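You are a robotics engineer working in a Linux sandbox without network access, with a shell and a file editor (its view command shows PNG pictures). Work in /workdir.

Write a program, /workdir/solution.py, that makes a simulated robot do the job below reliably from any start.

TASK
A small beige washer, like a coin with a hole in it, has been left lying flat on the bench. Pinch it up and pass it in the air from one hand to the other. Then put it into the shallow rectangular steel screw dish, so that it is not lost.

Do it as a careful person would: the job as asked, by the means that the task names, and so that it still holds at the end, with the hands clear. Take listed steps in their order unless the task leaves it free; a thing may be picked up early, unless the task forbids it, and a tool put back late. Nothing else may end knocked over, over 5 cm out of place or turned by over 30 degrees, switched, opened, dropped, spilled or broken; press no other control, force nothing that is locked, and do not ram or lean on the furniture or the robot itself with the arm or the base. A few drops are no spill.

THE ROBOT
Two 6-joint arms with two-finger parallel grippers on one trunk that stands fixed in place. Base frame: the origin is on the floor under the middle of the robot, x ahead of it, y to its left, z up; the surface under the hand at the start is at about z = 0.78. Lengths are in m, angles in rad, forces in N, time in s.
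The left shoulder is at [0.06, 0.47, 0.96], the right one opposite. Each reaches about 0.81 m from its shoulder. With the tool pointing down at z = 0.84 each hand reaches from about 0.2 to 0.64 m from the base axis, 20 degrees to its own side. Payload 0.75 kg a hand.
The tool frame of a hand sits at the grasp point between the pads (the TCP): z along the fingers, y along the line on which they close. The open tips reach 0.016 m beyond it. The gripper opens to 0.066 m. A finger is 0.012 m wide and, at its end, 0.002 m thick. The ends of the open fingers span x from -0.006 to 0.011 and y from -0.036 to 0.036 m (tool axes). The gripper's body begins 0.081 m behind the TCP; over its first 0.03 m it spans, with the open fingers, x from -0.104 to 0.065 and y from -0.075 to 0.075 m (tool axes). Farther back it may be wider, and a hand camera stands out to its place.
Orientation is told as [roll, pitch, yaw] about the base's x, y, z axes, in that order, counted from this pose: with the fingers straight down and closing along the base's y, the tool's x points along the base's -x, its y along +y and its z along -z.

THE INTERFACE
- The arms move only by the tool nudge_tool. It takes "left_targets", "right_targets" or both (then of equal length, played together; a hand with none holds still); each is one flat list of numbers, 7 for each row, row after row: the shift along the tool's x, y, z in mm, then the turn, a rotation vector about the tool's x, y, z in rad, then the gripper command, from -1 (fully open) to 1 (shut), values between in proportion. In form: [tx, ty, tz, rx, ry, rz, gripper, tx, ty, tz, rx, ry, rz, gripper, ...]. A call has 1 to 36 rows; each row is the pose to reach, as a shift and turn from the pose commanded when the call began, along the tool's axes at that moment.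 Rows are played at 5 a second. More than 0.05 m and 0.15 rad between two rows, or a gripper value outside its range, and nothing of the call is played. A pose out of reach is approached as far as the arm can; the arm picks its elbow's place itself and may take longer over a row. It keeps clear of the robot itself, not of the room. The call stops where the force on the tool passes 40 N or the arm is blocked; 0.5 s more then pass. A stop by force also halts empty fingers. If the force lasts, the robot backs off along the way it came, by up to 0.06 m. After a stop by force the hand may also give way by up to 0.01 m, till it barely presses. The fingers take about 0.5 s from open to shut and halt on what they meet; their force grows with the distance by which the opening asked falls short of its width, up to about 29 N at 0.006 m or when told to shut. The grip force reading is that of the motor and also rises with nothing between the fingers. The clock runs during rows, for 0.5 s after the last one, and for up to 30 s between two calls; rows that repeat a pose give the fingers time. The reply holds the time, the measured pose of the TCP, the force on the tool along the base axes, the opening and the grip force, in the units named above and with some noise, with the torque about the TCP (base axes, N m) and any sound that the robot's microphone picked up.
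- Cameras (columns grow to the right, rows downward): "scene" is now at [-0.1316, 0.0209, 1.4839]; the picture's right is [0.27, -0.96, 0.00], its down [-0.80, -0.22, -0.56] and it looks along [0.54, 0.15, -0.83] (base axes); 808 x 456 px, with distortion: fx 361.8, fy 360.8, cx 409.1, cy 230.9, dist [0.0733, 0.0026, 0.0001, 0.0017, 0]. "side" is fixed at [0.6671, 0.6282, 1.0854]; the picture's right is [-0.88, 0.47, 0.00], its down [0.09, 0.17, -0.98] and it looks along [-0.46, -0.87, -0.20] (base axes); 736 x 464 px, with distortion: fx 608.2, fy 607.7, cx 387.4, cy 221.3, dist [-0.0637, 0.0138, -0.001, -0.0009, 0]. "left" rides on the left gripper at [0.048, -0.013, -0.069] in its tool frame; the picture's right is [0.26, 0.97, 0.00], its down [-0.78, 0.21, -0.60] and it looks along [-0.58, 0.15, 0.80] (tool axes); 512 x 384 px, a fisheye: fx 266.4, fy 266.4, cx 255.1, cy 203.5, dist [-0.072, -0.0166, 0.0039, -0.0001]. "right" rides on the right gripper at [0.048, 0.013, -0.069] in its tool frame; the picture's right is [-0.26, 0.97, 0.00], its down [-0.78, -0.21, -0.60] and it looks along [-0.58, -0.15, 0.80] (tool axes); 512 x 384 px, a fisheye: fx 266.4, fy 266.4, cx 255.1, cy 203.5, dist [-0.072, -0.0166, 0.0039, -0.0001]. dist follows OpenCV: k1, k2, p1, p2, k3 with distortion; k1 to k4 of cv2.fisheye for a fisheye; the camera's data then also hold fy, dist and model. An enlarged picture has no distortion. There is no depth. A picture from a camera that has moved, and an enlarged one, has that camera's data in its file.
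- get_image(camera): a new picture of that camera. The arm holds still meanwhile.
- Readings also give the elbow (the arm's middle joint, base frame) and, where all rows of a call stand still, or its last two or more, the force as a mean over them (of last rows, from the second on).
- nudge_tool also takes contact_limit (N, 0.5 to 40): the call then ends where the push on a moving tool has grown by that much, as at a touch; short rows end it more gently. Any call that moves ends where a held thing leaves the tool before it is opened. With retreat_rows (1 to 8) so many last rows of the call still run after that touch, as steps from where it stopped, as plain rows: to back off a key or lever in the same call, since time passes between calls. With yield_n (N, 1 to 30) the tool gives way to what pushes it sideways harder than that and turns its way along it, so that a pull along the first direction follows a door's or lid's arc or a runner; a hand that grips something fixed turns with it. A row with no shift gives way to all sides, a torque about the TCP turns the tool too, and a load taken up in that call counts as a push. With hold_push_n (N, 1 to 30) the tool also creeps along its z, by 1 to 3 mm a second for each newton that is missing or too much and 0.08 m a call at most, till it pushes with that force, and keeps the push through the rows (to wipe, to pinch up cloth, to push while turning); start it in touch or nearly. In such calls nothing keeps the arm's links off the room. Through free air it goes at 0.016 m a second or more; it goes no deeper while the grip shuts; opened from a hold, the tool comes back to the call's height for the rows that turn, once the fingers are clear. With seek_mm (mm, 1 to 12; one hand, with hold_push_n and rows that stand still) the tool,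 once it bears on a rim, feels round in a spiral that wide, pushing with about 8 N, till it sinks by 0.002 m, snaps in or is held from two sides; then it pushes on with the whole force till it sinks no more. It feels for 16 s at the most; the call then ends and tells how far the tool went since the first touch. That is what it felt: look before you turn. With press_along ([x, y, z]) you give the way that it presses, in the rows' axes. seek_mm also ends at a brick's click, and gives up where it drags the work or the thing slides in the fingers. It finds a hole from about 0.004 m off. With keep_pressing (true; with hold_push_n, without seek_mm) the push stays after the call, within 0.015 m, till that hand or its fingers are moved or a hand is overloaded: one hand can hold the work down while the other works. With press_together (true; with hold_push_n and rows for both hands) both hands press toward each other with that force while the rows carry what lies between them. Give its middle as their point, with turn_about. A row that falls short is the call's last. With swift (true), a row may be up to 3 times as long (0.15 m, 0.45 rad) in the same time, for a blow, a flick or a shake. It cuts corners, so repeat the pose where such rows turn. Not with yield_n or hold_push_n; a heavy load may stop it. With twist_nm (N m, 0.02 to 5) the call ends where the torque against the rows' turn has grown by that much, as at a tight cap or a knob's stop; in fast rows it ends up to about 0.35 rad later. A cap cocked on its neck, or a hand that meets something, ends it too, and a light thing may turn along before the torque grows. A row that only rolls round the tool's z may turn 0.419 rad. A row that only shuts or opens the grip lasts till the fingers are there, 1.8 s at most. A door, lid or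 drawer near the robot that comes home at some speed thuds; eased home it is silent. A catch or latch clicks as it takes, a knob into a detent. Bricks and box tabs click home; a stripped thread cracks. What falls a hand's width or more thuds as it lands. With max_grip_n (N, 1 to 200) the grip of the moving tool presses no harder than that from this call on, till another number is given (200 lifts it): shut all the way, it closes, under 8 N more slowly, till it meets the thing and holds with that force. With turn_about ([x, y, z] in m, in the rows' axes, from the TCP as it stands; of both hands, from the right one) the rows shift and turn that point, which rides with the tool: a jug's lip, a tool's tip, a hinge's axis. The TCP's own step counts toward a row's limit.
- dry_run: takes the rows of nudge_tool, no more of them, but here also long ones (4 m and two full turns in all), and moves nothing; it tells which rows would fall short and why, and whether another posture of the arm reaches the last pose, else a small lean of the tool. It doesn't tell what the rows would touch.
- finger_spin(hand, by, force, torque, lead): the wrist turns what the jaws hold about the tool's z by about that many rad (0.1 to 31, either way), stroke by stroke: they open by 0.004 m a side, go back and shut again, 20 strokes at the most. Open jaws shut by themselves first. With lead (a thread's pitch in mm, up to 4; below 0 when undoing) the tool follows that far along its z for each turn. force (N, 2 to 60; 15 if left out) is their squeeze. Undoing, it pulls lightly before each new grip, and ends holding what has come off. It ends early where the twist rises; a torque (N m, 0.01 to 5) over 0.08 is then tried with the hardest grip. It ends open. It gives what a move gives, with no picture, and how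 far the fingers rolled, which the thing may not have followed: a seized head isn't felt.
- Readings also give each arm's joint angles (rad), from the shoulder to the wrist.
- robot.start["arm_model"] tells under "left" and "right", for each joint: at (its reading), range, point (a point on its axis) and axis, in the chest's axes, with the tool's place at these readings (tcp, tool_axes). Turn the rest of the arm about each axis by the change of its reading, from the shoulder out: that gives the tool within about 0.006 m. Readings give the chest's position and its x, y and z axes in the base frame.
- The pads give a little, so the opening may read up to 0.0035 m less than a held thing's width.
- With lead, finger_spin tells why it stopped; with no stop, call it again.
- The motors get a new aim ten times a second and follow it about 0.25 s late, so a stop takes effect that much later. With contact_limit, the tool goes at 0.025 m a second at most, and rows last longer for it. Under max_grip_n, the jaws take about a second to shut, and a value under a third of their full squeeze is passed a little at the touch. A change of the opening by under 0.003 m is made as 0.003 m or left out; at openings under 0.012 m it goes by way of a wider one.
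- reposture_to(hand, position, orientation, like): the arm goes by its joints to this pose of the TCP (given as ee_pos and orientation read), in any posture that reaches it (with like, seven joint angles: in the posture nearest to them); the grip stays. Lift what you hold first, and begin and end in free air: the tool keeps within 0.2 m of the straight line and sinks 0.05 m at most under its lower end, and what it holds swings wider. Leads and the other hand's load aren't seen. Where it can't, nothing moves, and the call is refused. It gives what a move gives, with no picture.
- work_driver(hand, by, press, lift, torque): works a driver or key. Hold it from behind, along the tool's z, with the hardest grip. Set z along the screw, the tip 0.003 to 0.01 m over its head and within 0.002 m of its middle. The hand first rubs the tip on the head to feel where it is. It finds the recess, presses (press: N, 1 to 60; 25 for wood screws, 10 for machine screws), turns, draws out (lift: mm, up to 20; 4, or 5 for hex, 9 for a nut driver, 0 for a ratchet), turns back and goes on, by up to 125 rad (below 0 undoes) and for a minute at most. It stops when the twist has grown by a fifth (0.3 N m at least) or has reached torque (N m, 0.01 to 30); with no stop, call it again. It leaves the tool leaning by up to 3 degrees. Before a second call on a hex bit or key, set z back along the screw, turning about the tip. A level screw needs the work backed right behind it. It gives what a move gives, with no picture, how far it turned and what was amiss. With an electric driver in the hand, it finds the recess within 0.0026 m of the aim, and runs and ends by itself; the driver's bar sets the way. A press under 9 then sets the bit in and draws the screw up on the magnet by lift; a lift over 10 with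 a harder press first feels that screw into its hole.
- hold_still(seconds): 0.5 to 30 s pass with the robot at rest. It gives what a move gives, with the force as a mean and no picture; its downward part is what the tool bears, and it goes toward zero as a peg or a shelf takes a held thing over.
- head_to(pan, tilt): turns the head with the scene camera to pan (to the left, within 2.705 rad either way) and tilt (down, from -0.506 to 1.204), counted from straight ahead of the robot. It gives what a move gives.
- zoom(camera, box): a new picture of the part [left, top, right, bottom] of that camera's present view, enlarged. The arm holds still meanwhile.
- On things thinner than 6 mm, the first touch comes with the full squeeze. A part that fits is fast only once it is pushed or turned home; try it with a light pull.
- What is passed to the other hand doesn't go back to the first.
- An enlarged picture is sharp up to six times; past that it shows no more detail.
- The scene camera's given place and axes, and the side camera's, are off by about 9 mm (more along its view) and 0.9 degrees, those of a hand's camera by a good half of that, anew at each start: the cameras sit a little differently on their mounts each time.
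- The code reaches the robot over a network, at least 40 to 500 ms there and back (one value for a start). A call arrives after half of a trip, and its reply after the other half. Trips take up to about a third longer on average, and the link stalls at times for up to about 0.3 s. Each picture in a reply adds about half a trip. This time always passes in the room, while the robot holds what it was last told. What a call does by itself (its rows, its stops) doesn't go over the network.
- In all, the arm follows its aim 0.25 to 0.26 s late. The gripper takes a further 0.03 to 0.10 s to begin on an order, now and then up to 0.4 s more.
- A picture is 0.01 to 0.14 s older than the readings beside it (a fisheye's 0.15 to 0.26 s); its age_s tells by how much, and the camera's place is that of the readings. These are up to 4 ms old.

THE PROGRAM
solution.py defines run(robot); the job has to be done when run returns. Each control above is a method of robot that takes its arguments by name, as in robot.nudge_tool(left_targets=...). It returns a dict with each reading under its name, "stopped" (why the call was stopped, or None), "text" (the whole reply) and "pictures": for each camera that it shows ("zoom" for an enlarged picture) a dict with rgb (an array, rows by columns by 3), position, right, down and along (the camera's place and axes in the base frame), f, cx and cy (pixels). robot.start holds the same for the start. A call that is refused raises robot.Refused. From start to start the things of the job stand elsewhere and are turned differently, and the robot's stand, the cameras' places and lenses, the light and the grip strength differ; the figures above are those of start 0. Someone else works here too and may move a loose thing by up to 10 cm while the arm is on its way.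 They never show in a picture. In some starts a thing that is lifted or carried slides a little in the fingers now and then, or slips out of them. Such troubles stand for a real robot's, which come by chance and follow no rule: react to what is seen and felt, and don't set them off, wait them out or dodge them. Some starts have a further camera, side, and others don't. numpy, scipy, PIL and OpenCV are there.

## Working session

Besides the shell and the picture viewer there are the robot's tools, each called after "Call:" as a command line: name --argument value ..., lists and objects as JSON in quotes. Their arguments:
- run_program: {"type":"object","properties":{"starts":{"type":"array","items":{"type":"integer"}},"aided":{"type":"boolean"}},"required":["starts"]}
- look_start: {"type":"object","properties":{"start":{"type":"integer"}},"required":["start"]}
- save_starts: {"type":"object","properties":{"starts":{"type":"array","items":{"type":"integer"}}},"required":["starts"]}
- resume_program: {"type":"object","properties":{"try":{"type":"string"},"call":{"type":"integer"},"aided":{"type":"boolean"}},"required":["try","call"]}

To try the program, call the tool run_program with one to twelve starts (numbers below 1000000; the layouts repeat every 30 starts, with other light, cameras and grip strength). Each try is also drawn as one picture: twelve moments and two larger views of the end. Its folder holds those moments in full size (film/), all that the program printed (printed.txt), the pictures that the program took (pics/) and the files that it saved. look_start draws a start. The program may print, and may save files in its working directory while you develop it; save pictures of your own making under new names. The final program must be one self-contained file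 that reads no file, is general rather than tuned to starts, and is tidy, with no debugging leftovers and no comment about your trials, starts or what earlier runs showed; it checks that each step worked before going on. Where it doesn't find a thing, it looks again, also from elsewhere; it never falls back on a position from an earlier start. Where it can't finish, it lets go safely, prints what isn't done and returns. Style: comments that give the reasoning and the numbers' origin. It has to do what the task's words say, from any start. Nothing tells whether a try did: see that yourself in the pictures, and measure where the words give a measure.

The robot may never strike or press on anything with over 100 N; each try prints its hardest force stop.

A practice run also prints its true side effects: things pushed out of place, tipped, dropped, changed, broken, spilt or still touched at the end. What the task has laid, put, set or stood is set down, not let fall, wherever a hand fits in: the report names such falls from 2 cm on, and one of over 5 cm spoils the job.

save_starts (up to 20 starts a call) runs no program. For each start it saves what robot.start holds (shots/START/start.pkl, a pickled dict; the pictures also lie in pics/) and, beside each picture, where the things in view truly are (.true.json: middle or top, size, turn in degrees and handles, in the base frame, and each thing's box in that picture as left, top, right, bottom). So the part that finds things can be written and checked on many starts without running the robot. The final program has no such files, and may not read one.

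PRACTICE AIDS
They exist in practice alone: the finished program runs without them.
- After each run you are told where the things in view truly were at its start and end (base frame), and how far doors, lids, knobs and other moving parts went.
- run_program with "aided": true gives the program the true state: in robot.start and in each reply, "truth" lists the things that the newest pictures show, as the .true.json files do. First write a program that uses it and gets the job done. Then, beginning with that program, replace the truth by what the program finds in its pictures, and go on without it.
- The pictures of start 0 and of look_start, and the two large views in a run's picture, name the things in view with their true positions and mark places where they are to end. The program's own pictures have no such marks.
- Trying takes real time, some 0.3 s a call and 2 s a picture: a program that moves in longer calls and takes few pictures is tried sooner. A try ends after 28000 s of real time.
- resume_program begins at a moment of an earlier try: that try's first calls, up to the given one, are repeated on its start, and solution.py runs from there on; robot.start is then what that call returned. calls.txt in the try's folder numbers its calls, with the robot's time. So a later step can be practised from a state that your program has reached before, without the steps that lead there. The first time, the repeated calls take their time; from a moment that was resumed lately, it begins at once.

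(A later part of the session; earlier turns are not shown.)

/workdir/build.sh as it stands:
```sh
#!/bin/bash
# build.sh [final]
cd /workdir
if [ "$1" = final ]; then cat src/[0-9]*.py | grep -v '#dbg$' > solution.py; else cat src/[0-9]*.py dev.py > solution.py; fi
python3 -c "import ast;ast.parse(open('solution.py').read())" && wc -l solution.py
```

View /workdir/runs/030_start106/film.png

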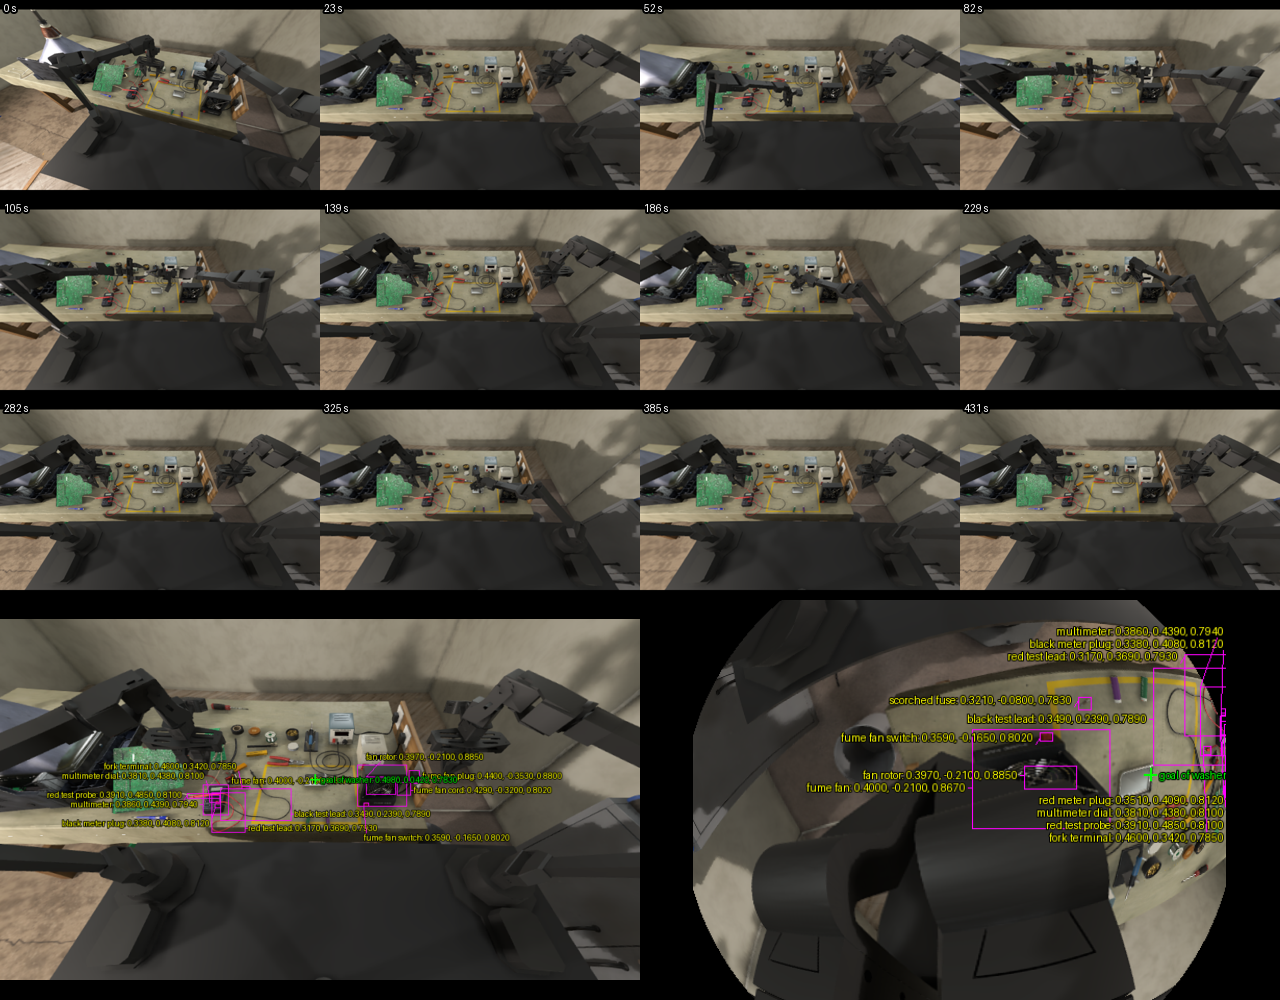

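```bash
cd /workdir/runs/030_start106 && ls . pics film | head -150 | tr '\n' ' '; echo; cut -c1-110 calls.txt | awk '{printf "%s | ", $0} NR%2==0{print ""}' | head -120
```

```text
.: calls.txt film film.png pics printed.txt solution.py  film: 00_0s.png 01_23s.png 02_52s.png 03_82s.png 04_105s.png 05_139s.png 06_186s.png 07_229s.png 08_282s.png 09_325s.png 10_385s.png 11_431s.png  pics: 000_left.json 000_left.png 000_right.json 000_right.png 000_scene.json 000_scene.png 000_side.json 000_side.png 005_scene.json 005_scene.png 006_zoom.json 006_zoom.png 010_zoom.json 010_zoom.png 012_zoom.json 012_zoom.png 018_zoom.json 018_zoom.png 020_zoom.json 020_zoom.png 024_zoom.json 024_zoom.png 027_zoom.json 027_zoom.png 029_zoom.json 029_zoom.png 033_zoom.json 033_zoom.png 041_zoom.json 041_zoom.png 046_zoom.json 046_zoom.png 050_zoom.json 050_zoom.png 052_zoom.json 052_zoom.png 055_zoom.json 055_zoom.png 057_zoom.json 057_zoom.png 060_zoom.json 060_zoom.png 066_zoom.json 066_zoom.png 073_zoom.json 073_zoom.png 082_scene.json 082_scene.png 083_zoom.json 083_zoom.png 087_zoom.json 087_zoom.png 089_zoom.json 089_zoom.png 091_zoom.json 091_zoom.png 097_zoom.json 097_zoom.png 104_zoom.json 104_zoom.png 108_right.json 108_right.png 109_zoom.json 109_zoom.png 111_right.json 111_right.png 119_scene.json 119_scene.png 120_zoom.json 120_zoom.png 122_scene.json 122_scene.png 123_zoom.json 123_zoom.png 125_left.json 125_left.png 127_left.json 127_left.png 130_left.json 130_left.png 133_right.json 133_right.png 136_right.json 136_right.png 138_right.json 138_right.png 143_zoom.json 143_zoom.png 145_zoom.json 145_zoom.png 148_zoom.json 148_zoom.png 162_scene.json 162_scene.png 163_zoom.json 163_zoom.png 165_scene.json 165_scene.png 166_zoom.json 166_zoom.png 168_scene.json 168_scene.png 169_zoom.json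 169_zoom.png 171_left.json 171_left.png 173_left.json 173_left.png 175_left.json 175_left.png 179_right.json 179_right.png 182_zoom.json 182_zoom.png 184_zoom.json 184_zoom.png 187_zoom.json 187_zoom.png 193_zoom.json 193_zoom.png 195_zoom.json 195_zoom.png 197_zoom.json 197_zoom.png 209_scene.json 209_scene.png 210_zoom.json 
1 2.4 s nudge_tool | 2 5.6 s nudge_tool | 
3 7.2 s head_to | 4 7.5 s get_image | 
5 8.0 s zoom | 6 13.8 s nudge_tool | 
7 15.4 s nudge_tool | 8 15.8 s zoom | 
9 18.3 s nudge_tool | 10 18.6 s zoom | 
11 22.6 s nudge_tool | 12 26.0 s nudge_tool | 
13 27.7 s nudge_tool | 14 28.0 s zoom | 
15 30.7 s nudge_tool | 16 31.0 s zoom | 
17 33.7 s nudge_tool | 18 37.5 s nudge_tool | 
19 37.9 s zoom | 20 41.0 s nudge_tool | 
21 41.3 s zoom | 22 43.4 s nudge_tool | 
23 43.8 s zoom | 24 46.3 s nudge_tool | 
25 48.4 s nudge_tool | 26 48.7 s zoom | 
27 50.9 s nudge_tool | 28 52.4 s nudge_tool | 
29 54.0 s nudge_tool | 30 55.7 s nudge_tool | 
31 58.7 s nudge_tool | 32 59.2 s zoom | 
33 66.6 s nudge_tool | 34 72.9 s nudge_tool | 
35 73.2 s zoom | 36 75.5 s nudge_tool | 
37 82.3 s nudge_tool | 38 82.7 s zoom | 
39 85.9 s nudge_tool | 40 86.5 s zoom | 
41 88.7 s nudge_tool | 42 89.1 s zoom | 
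43 91.3 s nudge_tool | 44 91.7 s zoom | 
45 94.0 s nudge_tool | 46 94.3 s zoom | 
47 96.3 s nudge_tool | 48 97.8 s nudge_tool | 
49 99.3 s nudge_tool | 50 100.9 s nudge_tool | 
51 101.2 s zoom | 52 104.9 s nudge_tool | 
53 107.8 s nudge_tool | 54 114.2 s nudge_tool | 
55 119.3 s nudge_tool | 56 119.7 s zoom | 
57 129.3 s nudge_tool | 58 131.2 s nudge_tool | 
59 132.3 s reposture_to | 60 133.4 s reposture_to | 
61 137.1 s nudge_tool | 62 138.3 s head_to | 
63 138.7 s get_image | 64 139.2 s zoom | 
65 142.3 s nudge_tool | 66 147.4 s nudge_tool | 
67 147.7 s zoom | 68 150.6 s nudge_tool | 
69 151.2 s zoom | 70 153.2 s nudge_tool | 
71 153.6 s zoom | 72 155.9 s nudge_tool | 
73 157.7 s nudge_tool | 74 159.6 s nudge_tool | 
75 162.1 s nudge_tool | 76 162.4 s zoom | 
77 164.5 s nudge_tool | 78 166.1 s nudge_tool | 
79 167.9 s nudge_tool | 80 169.6 s nudge_tool | 
81 172.4 s nudge_tool | 82 172.8 s zoom | 
83 176.2 s nudge_tool | 84 178.5 s nudge_tool | 
85 178.8 s get_image | 86 179.9 s zoom | 
87 182.8 s nudge_tool | 88 183.1 s get_image | 
89 184.8 s nudge_tool | 90 185.9 s reposture_to | 
91 186.9 s reposture_to | 92 189.8 s nudge_tool | 
93 193.9 s nudge_tool | 94 195.2 s head_to | 
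95 195.5 s get_image | 96 196.0 s zoom | 
97 200.4 s head_to | 98 200.8 s get_image | 
99 201.2 s zoom | 100 206.4 s nudge_tool | 
101 206.8 s get_image | 102 210.6 s nudge_tool | 
103 210.9 s get_image | 104 215.3 s nudge_tool | 
105 215.6 s get_image | 106 219.3 s nudge_tool | 
107 223.3 s nudge_tool | 108 223.7 s get_image | 
109 229.3 s nudge_tool | 110 229.6 s get_image | 
111 236.5 s nudge_tool | 112 236.9 s get_image | 
113 244.2 s nudge_tool | 114 246.0 s nudge_tool | 
115 251.4 s nudge_tool | 116 251.8 s zoom | 
117 254.9 s nudge_tool | 118 255.2 s zoom | 
119 257.6 s nudge_tool | 120 257.9 s zoom | 
121 259.6 s nudge_tool | 122 261.2 s nudge_tool | 
123 262.7 s nudge_tool | 124 264.3 s nudge_tool | 
125 266.1 s nudge_tool | 126 267.6 s nudge_tool | 
127 269.3 s nudge_tool | 128 270.9 s nudge_tool | 
129 272.6 s nudge_tool | 130 275.8 s nudge_tool | 
131 280.0 s nudge_tool | 132 281.4 s head_to | 
133 281.8 s get_image | 134 282.2 s zoom | 
135 285.4 s head_to | 136 285.8 s get_image | 
137 286.3 s zoom | 138 290.8 s head_to | 
139 291.2 s get_image | 140 291.7 s zoom | 
141 296.5 s nudge_tool | 142 296.8 s get_image | 
143 300.4 s nudge_tool | 144 300.8 s get_image | 
145 304.5 s nudge_tool | 146 304.8 s get_image | 
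147 309.0 s nudge_tool | 148 312.9 s nudge_tool | 
149 313.4 s get_image | 150 316.5 s nudge_tool | 
151 319.6 s nudge_tool | 152 319.9 s zoom | 
153 322.7 s nudge_tool | 154 323.1 s zoom | 
155 325.3 s nudge_tool | 156 325.6 s zoom | 
157 328.0 s nudge_tool | 158 329.9 s nudge_tool | 
159 331.7 s nudge_tool | 160 333.6 s nudge_tool | 
161 335.6 s nudge_tool | 162 336.0 s zoom | 
163 338.7 s nudge_tool | 164 339.1 s zoom | 
165 342.2 s nudge_tool | 166 342.5 s zoom | 
167 344.5 s nudge_tool | 168 346.0 s nudge_tool | 
169 347.5 s nudge_tool | 170 349.2 s nudge_tool | 
171 352.4 s nudge_tool | 172 353.6 s reposture_to | 
173 354.8 s reposture_to | 174 359.4 s nudge_tool | 
175 360.7 s head_to | 176 361.0 s get_image | 
177 361.6 s zoom | 178 365.0 s head_to | 
179 365.4 s get_image | 180 366.0 s zoom | 
181 370.3 s nudge_tool | 182 375.5 s nudge_tool | 
183 375.9 s zoom | 184 380.6 s nudge_tool | 
185 381.0 s zoom | 186 384.8 s nudge_tool | 
187 386.2 s head_to | 188 386.5 s get_image | 
189 387.0 s zoom | 190 392.0 s nudge_tool | 
191 392.3 s get_image | 192 396.2 s nudge_tool | 
193 396.6 s get_image | 194 400.7 s nudge_tool | 
195 401.0 s get_image | 196 405.1 s nudge_tool | 
197 408.9 s nudge_tool | 198 409.3 s get_image | 
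199 416.1 s nudge_tool | 200 416.5 s get_image | 
201 423.3 s nudge_tool | 202 423.6 s get_image | 
203 430.9 s nudge_tool | 
```

```bash
cd /workdir && cat > sheet.py <<'E'
import sys,glob,os,cv2,numpy as np
d=sys.argv[1]; lo,hi=int(sys.argv[2]),int(sys.argv[3]); cols=int(sys.argv[4]) if len(sys.argv)>4 else 4
fs=[f for f in sorted(glob.glob(f'runs/{d}/pics/*.png')) if lo<=int(os.path.basename(f)[:3])<=hi and 'scene' not in f]
W=1400//cols;H=W*3//4
t=[]
for f in fs:
    im=cv2.imread(f);s=min(W/im.shape[1],H/im.shape[0]);im=cv2.resize(im,None,fx=s,fy=s,interpolation=cv2.INTER_AREA)
    c=np.zeros((H,W,3),np.uint8);c[:im.shape[0],:im.shape[1]]=im[:H,:W]
    cv2.putText(c,os.path.basename(f)[:-4],(3,16),0,0.55,(0,255,255),1);t.append(c)
while len(t)%cols:t.append(np.zeros((H,W,3),np.uint8))
cv2.imwrite('sheet.png',np.vstack([np.hstack(t[i:i+cols]) for i in range(0,len(t),cols)]))
E
python3 sheet.py 030_start106 60 148 4
```

```text
(no output)
```

View /workdir/sheet.png

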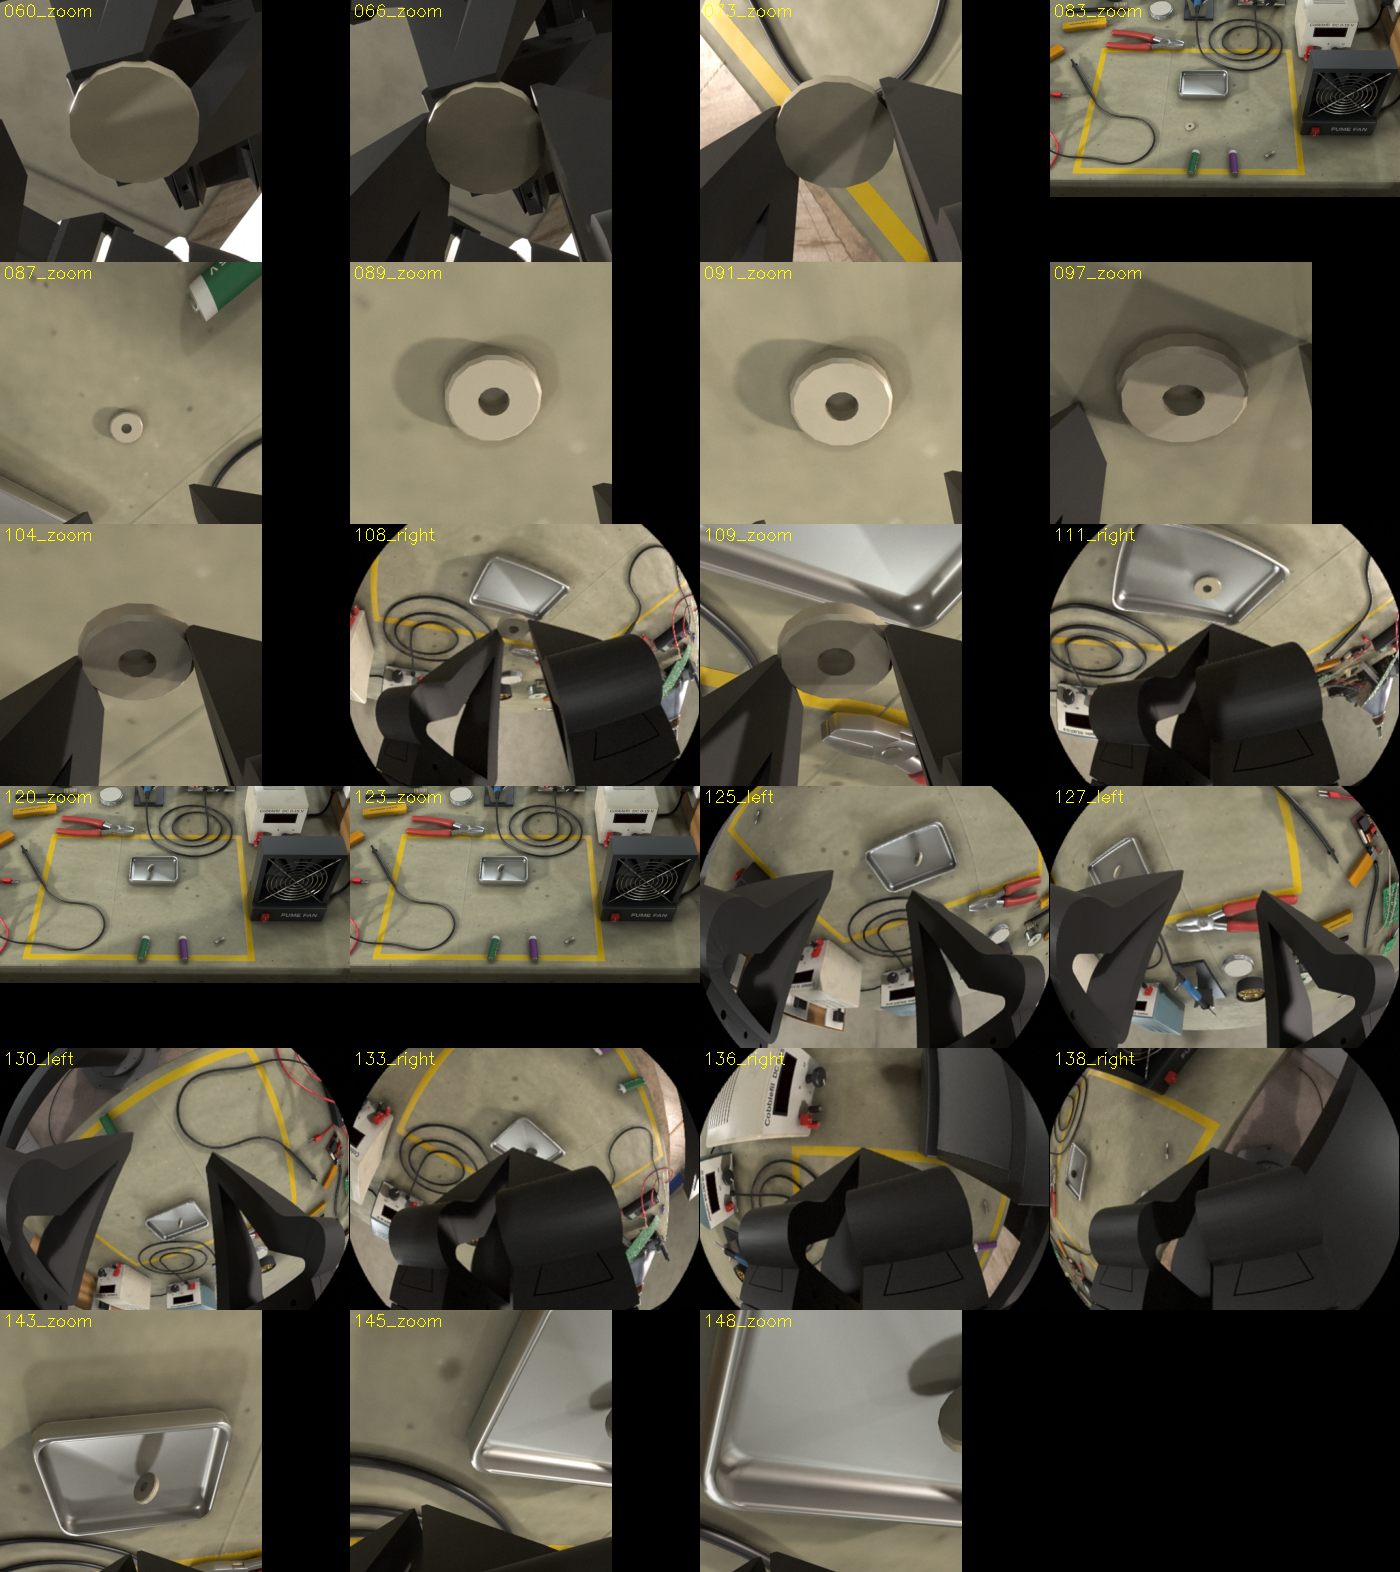

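```bash
cd /workdir && python3 sheet.py 030_start106 160 260 4
```

```text
(no output)
```

View /workdir/sheet.png

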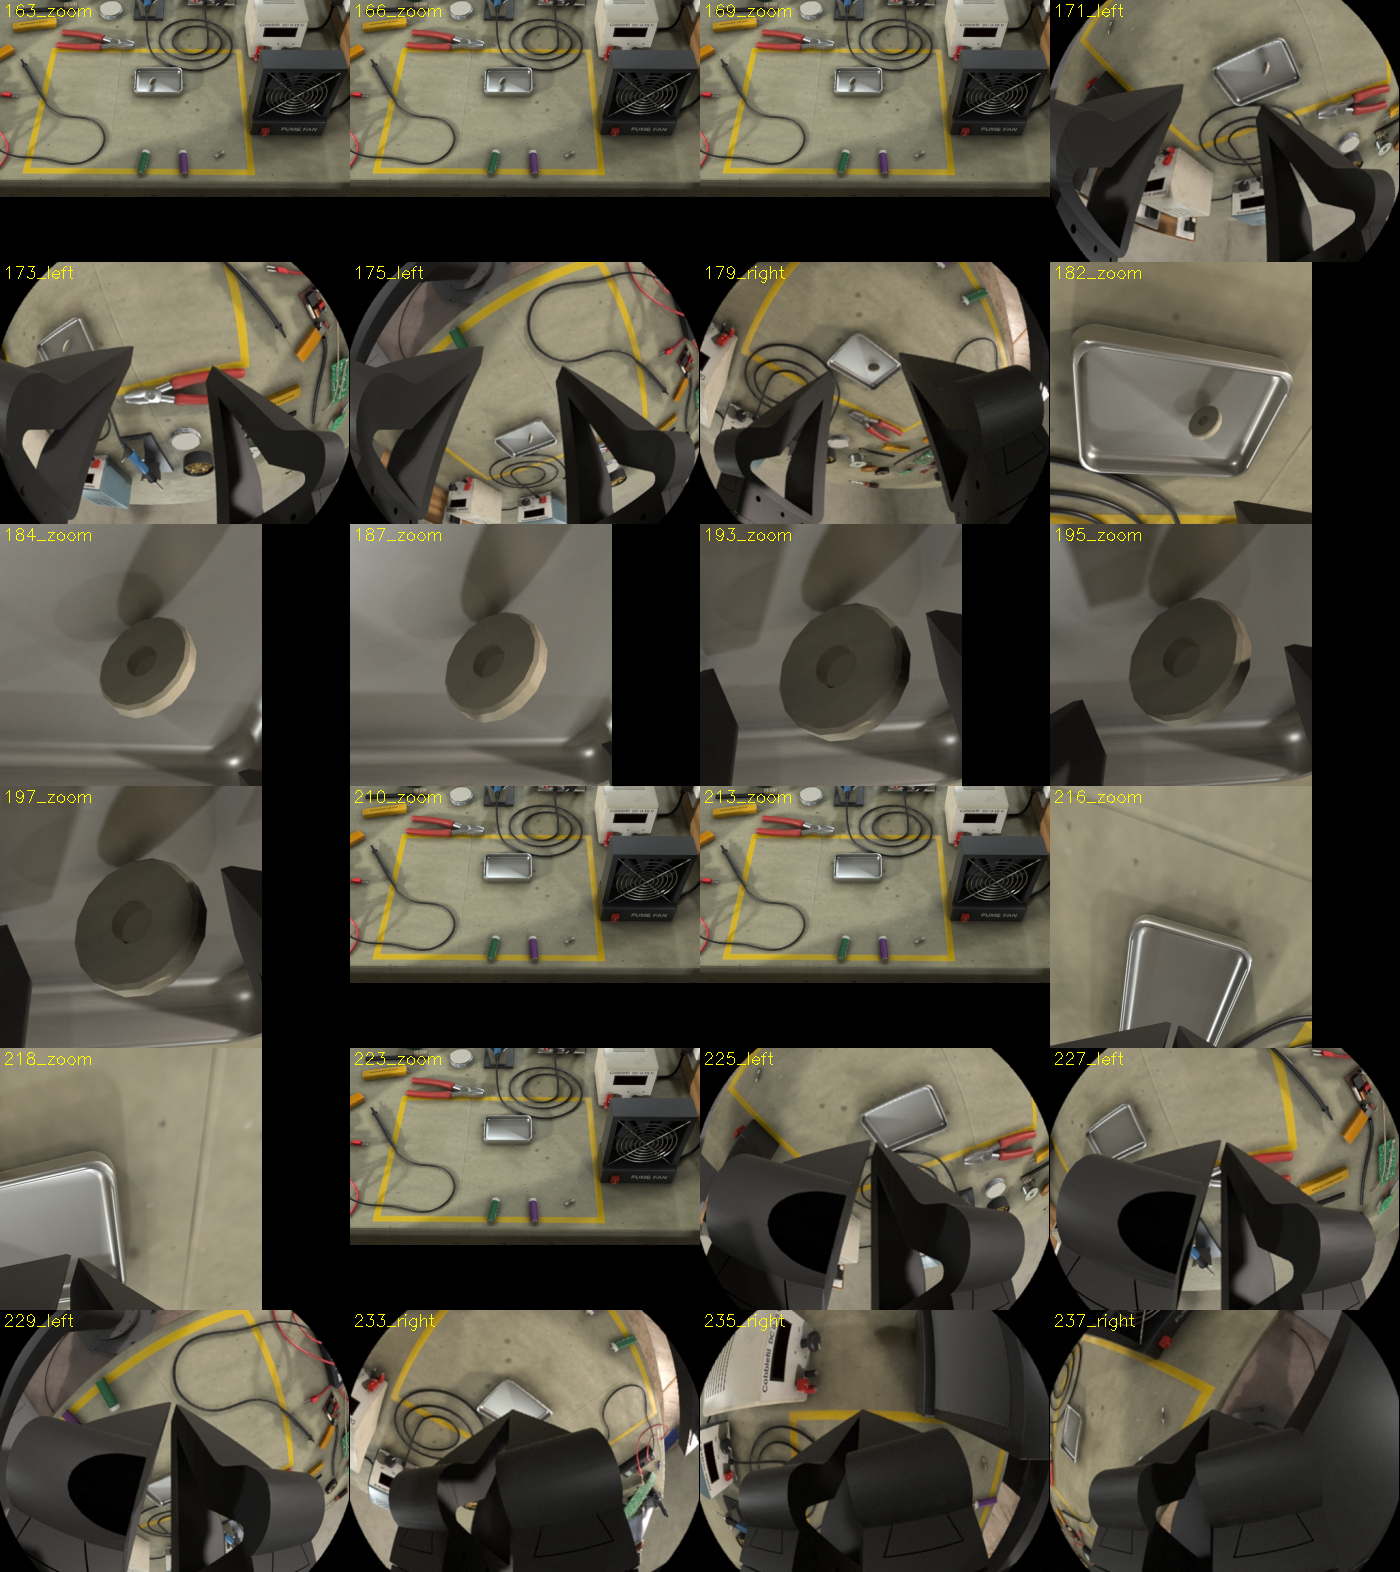

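```bash
cd /workdir && ./build.sh && cat dev.py lib.py ed.py scen2.py
```

```text
1547 solution.py

# ---- development wrapper ----
import pickle, traceback, time
_out = []
_rob = [None]
def dbg(*a):
    with np.printoptions(precision=3 if any(isinstance(x,(list,tuple)) for x in a) else 2, suppress=True, linewidth=250, legacy='1.25'):
        _out.append('[%d] ' % len(_rob[0].log) + ' '.join('%.4g' % x if isinstance(x, (float, np.floating)) else str(x) for x in a))
_cases = []
def case(kind, *a): _cases.append((len(_rob[0].log), kind, a))
class Logged:
    def __init__(s, r): s.r = r; s.start = r.start; s.Refused = r.Refused; s.log = []
    def __getattr__(s, n):
        def f(**k):
            o = getattr(s.r, n)(**k); s.log.append((n, '', k, o)); return o
        return f
_run = run
def run(robot):
    r = _rob[0] = Logged(robot); t = time.process_time()
    try: _run(r)
    except Exception:
        _out.append(traceback.format_exc()); print(_out[-1][-300:])
    finally:
        dbg('cpu', time.process_time() - t)
        open('dbg.txt', 'w').write('\n'.join(_out) + '\n'); pickle.dump(r.log, open('log.pkl', 'wb')); pickle.dump(_cases, open('cases.pkl', 'wb')); pickle.dump(robot.start, open('start.pkl', 'wb'))
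import pickle,time,sys,glob,os
VERB=[False]
def dbg(*a):
    if VERB[0]: print(*a)
def case(*a): pass
for f in sorted(glob.glob('/workdir/src/[0-9]*.py')): exec(compile(open(f).read(),f,'exec'))
from mont import mont
np.set_printoptions(linewidth=220,suppress=True,precision=2)
def load(run,n): return pickle.load(open(f'/workdir/runs/{run}/{n}.pkl','rb'))
def picture(log,i): return list(log[i-1][3]['pictures'].values())[0]
def overlay(v,size=320):
    D=DEBUG; c=D['pose'][0]; u=v.project(c); k=int(14*MM*v.focal[0]/np.linalg.norm(c-v.position)); s=size/(2*k)
    im=cv2.getRectSubPix(np.ascontiguousarray(v.picture['rgb'][...,::-1]),(2*k,2*k),(float(u[0]),float(u[1]))); im=cv2.resize(im,(size,size))
    for rr,m in zip(D['rays'],D['mis']):
        for p,e in zip(v.project(v.position+rr),m): cv2.circle(im,tuple(int(a) for a in np.round((p-u+k)*s-0.5)),1,(0,255,0) if abs(e)<0.12e-3 else (0,0,255),-1)
    return im
def dish_overlay(v,r):
    im=np.ascontiguousarray(v.picture['rgb'][...,::-1]).copy(); A=frame(UP,heading(r[2]))
    a=np.radians(np.arange(0,360,3)); d=heading(a); lo,hi=np.zeros(len(a)),np.full(len(a),0.08)
    for _ in range(20):
        m=(lo+hi)/2; o=off_rim(d*m[:,None])>0; hi=np.where(o,m,hi); lo=np.where(o,lo,m)
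    for p in v.project(r[1]+(d*lo[:,None])@A.T): cv2.circle(im,tuple(int(x) for x in np.round(np.clip(p,-9,2000))),1,(0,0,255),-1)
    return im
def sub(f,a,b,n=1):
    s=open(f).read(); assert s.count(a)==n,(f,a,s.count(a)); open(f,'w').write(s.replace(a,b))
def between(f,a,b,new):
    s=open(f).read(); i=s.index(a); j=s.index(b,i) if b else len(s); open(f,'w').write(s[:i]+new+s[j:])
B='src/10_base.py'; T='src/20_tips.py'; W='src/30_washer.py'; D='src/40_dish.py'; H='src/50_hand.py'; P='src/60_plan.py'; J='src/70_job.py'

# ---- practice: drop it at the meeting again and again ----
Job.ATTEMPTS = 9
_offer = Job.sight_offer
def sight_offer(self, taker, face, normal, axes):
    self.drops = getattr(self, 'drops', 0) + 1
    if self.drops > 2: return _offer(self, taker, face, normal, axes)
    giver = taker.partner
    self.dropped = face
    giver.set_opening(40 * MM)
    raise Setback('drop %s %s' % (giver.name, np.round(face, 2)))
Job.sight_offer = sight_offer
_survey = Job.survey
def survey(self):
    _survey(self)
    if getattr(self, 'dropped', None) is not None:
        print(' moved', np.round((self.washer - self.dropped)[:2] * 1e3)); self.dropped = None
Job.survey = survey
```

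Call:
run_program --starts '[106,102,103,104]' --aided false

```text
start 106: the program ran to its end; ended at 173 s after 83 calls; force stops 0; side effects: none; picture: runs/031_start106/film.png
truly, at the start (base frame, m): washer middle [0.341, 0.112, 0.781], turned 100.0 degrees; screw dish top [0.49, 0.05, 0.783], turned -90.0 degrees; fan rotor middle [0.397, -0.21, 0.885], turned to -0.0 degrees (shut 0.0, open 360.0); fume fan middle [0.4, -0.21, 0.867], turned -90.0 degrees; fume fan switch middle [0.359, -0.165, 0.802], turned to -12.0 degrees (shut -12.0, open 12.0); scorched fuse middle [0.321, -0.08, 0.783], turned -60.0 degrees; battery middle [0.3, -0.012, 0.787], turned 5.0 degrees; black test lead middle [0.349, 0.239, 0.789]; battery middle [0.3, 0.062, 0.787], turned -10.0 degrees; black meter plug middle [0.338, 0.408, 0.812], turned -84.0 degrees; red test lead middle [0.317, 0.369, 0.793]; red meter plug middle [0.351, 0.409, 0.812], turned -84.0 degrees; fork terminal middle [0.46, 0.342, 0.785], turned -90.0 degrees; fume fan plug middle [0.44, -0.353, 0.88], turned -180.0 degrees; black test probe middle [0.511, 0.31, 0.785], turned -148.0 degrees; screw dish middle [0.49, 0.05, 0.787], turned -90.0 degrees
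truly, at the end (base frame, m): washer middle [0.501, 0.05, 0.785], turned -30.0 degrees; screw dish top [0.49, 0.05, 0.783], turned -90.0 degrees; fan rotor middle [0.397, -0.21, 0.885], turned to -0.0 degrees (shut 0.0, open 360.0); fume fan plug middle [0.44, -0.353, 0.88], turned -180.0 degrees; black meter plug middle [0.338, 0.408, 0.812], turned -84.0 degrees; red meter plug middle [0.351, 0.409, 0.812], turned -84.0 degrees; red test lead middle [0.317, 0.369, 0.793]; fume fan middle [0.4, -0.21, 0.867], turned -90.0 degrees; black test lead middle [0.349, 0.239, 0.789]; multimeter dial middle [0.381, 0.438, 0.81], turned to 0.0 degrees (shut 0.0, open 324.0); fume fan switch middle [0.359, -0.165, 0.802], turned to -12.0 degrees (shut -12.0, open 12.0); fume fan cord middle [0.429, -0.32, 0.802]; multimeter middle [0.386, 0.439, 0.794], turned -84.0 degrees; red test probe middle [0.391, 0.485, 0.81], turned -91.0 degrees; fork terminal middle [0.46, 0.342, 0.785], turned -90.0 degrees; battery middle [0.3, 0.062, 0.787], turned -10.0 degrees
truly, parts that move: fan rotor turns from 0 (shut) to 360 (open) degrees: -0 at the start, -0 to -0 on the way, -0 at the end; fume fan switch turns from -12 (shut) to 12 (open) degrees: -12 at the start, -12 to -12 on the way, -12 at the end; bench power supply switch turns from -12 (shut) to 12 (open) degrees: -12 at the start, -12 to -12 on the way, -12 at the end; voltage dial turns from 0 (shut) to 270 (open) degrees: 0 at the start, 0 to 0 on the way, 0 at the end; multimeter dial turns from 0 (shut) to 324 (open) degrees: 0 at the start, 0 to 0 on the way, 0 at the end; soldering station switch turns from -12 (shut) to 12 (open) degrees: -12 at the start, -12 to -12 on the way, -12 at the end; temperature dial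 turns from 0 (shut) to 270 (open) degrees: 0 at the start, 0 to 0 on the way, 0 at the end
Done: the washer was passed from hand to hand and lies in the dish.

start 102: the program ran to its end; ended at 163 s after 79 calls; force stops 0; side effects: none; picture: runs/031_start102/film.png
truly, at the start (base frame, m): washer middle [0.31, -0.192, 0.781], turned 170.0 degrees; screw dish top [0.44, -0.05, 0.783], turned -90.0 degrees; fan rotor middle [0.347, -0.31, 0.885], turned to -0.0 degrees (shut 0.0, open 360.0); fume fan plug middle [0.39, -0.453, 0.88], turned -180.0 degrees; fume fan middle [0.35, -0.31, 0.867], turned -90.0 degrees; voltage dial middle [0.506, -0.328, 0.813], turned to 0.0 degrees (shut 0.0, open 270.0); bench power supply switch middle [0.514, -0.274, 0.814], turned to -12.0 degrees (shut -12.0, open 12.0); fume fan cord middle [0.379, -0.42, 0.802]; black test lead middle [0.299, 0.139, 0.789]; bench power supply middle [0.572, -0.31, 0.835], turned -90.0 degrees; battery middle [0.25, -0.038, 0.787], turned -10.0 degrees; screw dish middle [0.44, -0.05, 0.787], turned -90.0 degrees; fume fan switch middle [0.309, -0.265, 0.802], turned to -12.0 degrees (shut -12.0, open 12.0); bench power supply plug middle [0.62, -0.453, 0.88], turned -180.0 degrees; battery middle [0.25, -0.112, 0.787], turned 5.0 degrees; black test probe middle [0.461, 0.21, 0.785], turned -148.0 degrees
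truly, at the end (base frame, m): washer middle [0.445, -0.057, 0.785], turned 122.0 degrees; screw dish top [0.441, -0.049, 0.783], turned -90.0 degrees; fan rotor middle [0.347, -0.31, 0.885], turned to -0.0 degrees (shut 0.0, open 360.0); fume fan middle [0.35, -0.31, 0.867], turned -90.0 degrees; black meter plug middle [0.288, 0.308, 0.812], turned -84.0 degrees; red meter plug middle [0.301, 0.309, 0.812], turned -84.0 degrees; fume fan plug middle [0.39, -0.453, 0.88], turned -180.0 degrees; multimeter dial middle [0.331, 0.338, 0.81], turned to 0.0 degrees (shut 0.0, open 324.0); fume fan switch middle [0.309, -0.265, 0.802], turned to -12.0 degrees (shut -12.0, open 12.0); red test lead middle [0.267, 0.269, 0.793]; red test probe middle [0.341, 0.385, 0.81], turned -91.0 degrees; multimeter middle [0.336, 0.339, 0.794], turned -84.0 degrees; scorched fuse middle [0.271, -0.18, 0.783], turned -60.0 degrees; fume fan cord middle [0.379, -0.42, 0.802]; black test lead middle [0.299, 0.139, 0.789]; fork terminal middle [0.41, 0.242, 0.785], turned -90.0 degrees
truly, parts that move: fan rotor turns from 0 (shut) to 360 (open) degrees: -0 at the start, -0 to -0 on the way, -0 at the end; voltage dial turns from 0 (shut) to 270 (open) degrees: 0 at the start, 0 to 0 on the way, 0 at the end; bench power supply switch turns from -12 (shut) to 12 (open) degrees: -12 at the start, -12 to -12 on the way, -12 at the end; fume fan switch turns from -12 (shut) to 12 (open) degrees: -12 at the start, -12 to -12 on the way, -12 at the end; multimeter dial turns from 0 (shut) to 324 (open) degrees: 0 at the start, 0 to 0 on the way, 0 at the end; soldering station switch turns from -12 (shut) to 12 (open) degrees: -12 at the start, -12 to -12 on the way, -12 at the end
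Done: the washer was passed from hand to hand and lies in the dish.

start 103: the program ran to its end; ended at 533 s after 251 calls; force stops 0; side effects: none; picture: runs/031_start103/film.png
truly, at the start (base frame, m): washer middle [0.347, -0.089, 0.781], turned -65.0 degrees; screw dish top [0.44, 0.05, 0.783], turned -90.0 degrees; fan rotor middle [0.347, -0.21, 0.885], turned to -0.0 degrees (shut 0.0, open 360.0); screw dish middle [0.44, 0.05, 0.787], turned -90.0 degrees; black test lead middle [0.299, 0.239, 0.789]; fume fan middle [0.35, -0.21, 0.867], turned -90.0 degrees; battery middle [0.25, 0.062, 0.787], turned -10.0 degrees; pliers middle [0.557, 0.185, 0.788], turned -98.0 degrees; black test probe middle [0.461, 0.31, 0.785], turned -148.0 degrees; fume fan plug middle [0.39, -0.353, 0.88], turned 180.0 degrees; fume fan switch middle [0.309, -0.165, 0.802], turned to -12.0 degrees (shut -12.0, open 12.0); fork terminal middle [0.41, 0.342, 0.785], turned -90.0 degrees; battery middle [0.25, -0.012, 0.787], turned 5.0 degrees; scorched fuse middle [0.271, -0.08, 0.783], turned -60.0 degrees; fume fan cord middle [0.379, -0.32, 0.802]; red test lead middle [0.267, 0.369, 0.793]
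truly, at the end (base frame, m): washer middle [0.441, 0.062, 0.785], turned -91.0 degrees; screw dish top [0.44, 0.051, 0.783], turned -90.0 degrees; fan rotor middle [0.347, -0.21, 0.885], turned to -0.0 degrees (shut 0.0, open 360.0); fume fan plug middle [0.39, -0.353, 0.88], turned 180.0 degrees; fume fan middle [0.35, -0.21, 0.867], turned -90.0 degrees; black meter plug middle [0.288, 0.408, 0.812], turned -84.0 degrees; red meter plug middle [0.301, 0.409, 0.812], turned -84.0 degrees; red test lead middle [0.267, 0.369, 0.793]; black test lead middle [0.299, 0.239, 0.789]; fume fan cord middle [0.379, -0.32, 0.802]; multimeter dial middle [0.331, 0.438, 0.81], turned to 0.0 degrees (shut 0.0, open 324.0); fume fan switch middle [0.309, -0.165, 0.802], turned to -12.0 degrees (shut -12.0, open 12.0); multimeter middle [0.336, 0.439, 0.794], turned -84.0 degrees; red test probe middle [0.341, 0.485, 0.81], turned -91.0 degrees; fork terminal middle [0.41, 0.342, 0.785], turned -90.0 degrees; black test probe middle [0.461, 0.31, 0.785], turned -148.0 degrees
truly, parts that move: fan rotor turns from 0 (shut) to 360 (open) degrees: -0 at the start, -0 to -0 on the way, -0 at the end; fume fan switch turns from -12 (shut) to 12 (open) degrees: -12 at the start, -12 to -12 on the way, -12 at the end; voltage dial turns from 0 (shut) to 270 (open) degrees: 0 at the start, 0 to 0 on the way, 0 at the end; bench power supply switch turns from -12 (shut) to 12 (open) degrees: -12 at the start, -12 to -12 on the way, -12 at the end; multimeter dial turns from 0 (shut) to 324 (open) degrees: 0 at the start, 0 to 0 on the way, 0 at the end; soldering station switch turns from -12 (shut) to 12 (open) degrees: -12 at the start, -12 to -12 on the way, -12 at the end; lighter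 lever slides from 0 (shut) to 3 (open) mm: -0 at the start, -0 to -0 on the way, -0 at the end; temperature dial turns from 0 (shut) to 270 (open) degrees: 0 at the start, 0 to 0 on the way, 0 at the end
Setback: the left arm didn't finish its move (stopped in row 18 (left hand): the held thing left the tool; the commanded pose is now the measured one).
Setback: the washer stood on its rim, and has been pushed over.
Setback: the washer is no longer where it was.
Setback: the washer stood on its rim, and has been pushed over.
Setback: the fingers shut on nothing, or on more than the washer.
Setback: the right arm didn't finish its move (stopped in row 11 (right hand): the held thing left the tool; the commanded pose is now the measured one).
Setback: the right arm didn't finish its move (stopped in row 6 (right hand): the held thing left the tool; the commanded pose is now the measured one).
Done: the washer was passed from hand to hand and lies in the dish.

start 104: the program ran to its end; ended at 202 s after 105 calls; force stops 0; side effects: none; picture: runs/031_start104/film.png
truly, at the start (base frame, m): washer middle [0.315, 0.032, 0.781], turned -45.0 degrees; screw dish top [0.44, 0.05, 0.783], turned -90.0 degrees; fan rotor middle [0.347, -0.21, 0.885], turned to -0.0 degrees (shut 0.0, open 360.0); black test lead middle [0.299, 0.239, 0.789]; fume fan middle [0.35, -0.21, 0.867], turned -90.0 degrees; fume fan switch middle [0.309, -0.165, 0.802], turned to -12.0 degrees (shut -12.0, open 12.0); scorched fuse middle [0.271, -0.08, 0.783], turned -60.0 degrees; black test probe middle [0.461, 0.31, 0.785], turned -148.0 degrees; battery middle [0.25, -0.012, 0.787], turned 5.0 degrees; screw dish middle [0.44, 0.05, 0.787], turned -90.0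 degrees; fork terminal middle [0.41, 0.342, 0.785], turned -90.0 degrees; pliers middle [0.557, 0.185, 0.788], turned -98.0 degrees; battery middle [0.25, 0.062, 0.787], turned -10.0 degrees; red test lead middle [0.267, 0.369, 0.793]; red meter plug middle [0.301, 0.409, 0.812], turned -84.0 degrees; black meter plug middle [0.288, 0.408, 0.812], turned -84.0 degrees
truly, at the end (base frame, m): washer middle [0.438, 0.059, 0.785], turned -128.0 degrees; screw dish top [0.44, 0.05, 0.783], turned -90.0 degrees; fan rotor middle [0.347, -0.21, 0.885], turned to -0.0 degrees (shut 0.0, open 360.0); fume fan plug middle [0.39, -0.353, 0.88], turned 180.0 degrees; fume fan middle [0.35, -0.21, 0.867], turned -90.0 degrees; black meter plug middle [0.288, 0.408, 0.812], turned -84.0 degrees; red meter plug middle [0.301, 0.409, 0.812], turned -84.0 degrees; red test lead middle [0.267, 0.369, 0.793]; fume fan cord middle [0.379, -0.32, 0.802]; black test lead middle [0.299, 0.239, 0.789]; fume fan switch middle [0.309, -0.165, 0.802], turned to -12.0 degrees (shut -12.0, open 12.0); multimeter dial middle [0.331, 0.438, 0.81], turned to 0.0 degrees (shut 0.0, open 324.0); multimeter middle [0.336, 0.439, 0.794], turned -84.0 degrees; red test probe middle [0.341, 0.485, 0.81], turned -91.0 degrees; fork terminal middle [0.41, 0.342, 0.785], turned -90.0 degrees; black test probe middle [0.461, 0.31, 0.785], turned -148.0 degrees
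truly, parts that move: fan rotor turns from 0 (shut) to 360 (open) degrees: -0 at the start, -0 to -0 on the way, -0 at the end; fume fan switch turns from -12 (shut) to 12 (open) degrees: -12 at the start, -12 to -12 on the way, -12 at the end; multimeter dial turns from 0 (shut) to 324 (open) degrees: 0 at the start, 0 to 0 on the way, 0 at the end; bench power supply switch turns from -12 (shut) to 12 (open) degrees: -12 at the start, -12 to -12 on the way, -12 at the end; voltage dial turns from 0 (shut) to 270 (open) degrees: 0 at the start, 0 to 0 on the way, 0 at the end; soldering station switch turns from -12 (shut) to 12 (open) degrees: -12 at the start, -12 to -12 on the way, -12 at the end
Setback: the right arm didn't finish its move (stopped in row 19 (right hand): the held thing left the tool; the commanded pose is now the measured one).
Done: the washer was passed from hand to hand and lies in the dish.
```

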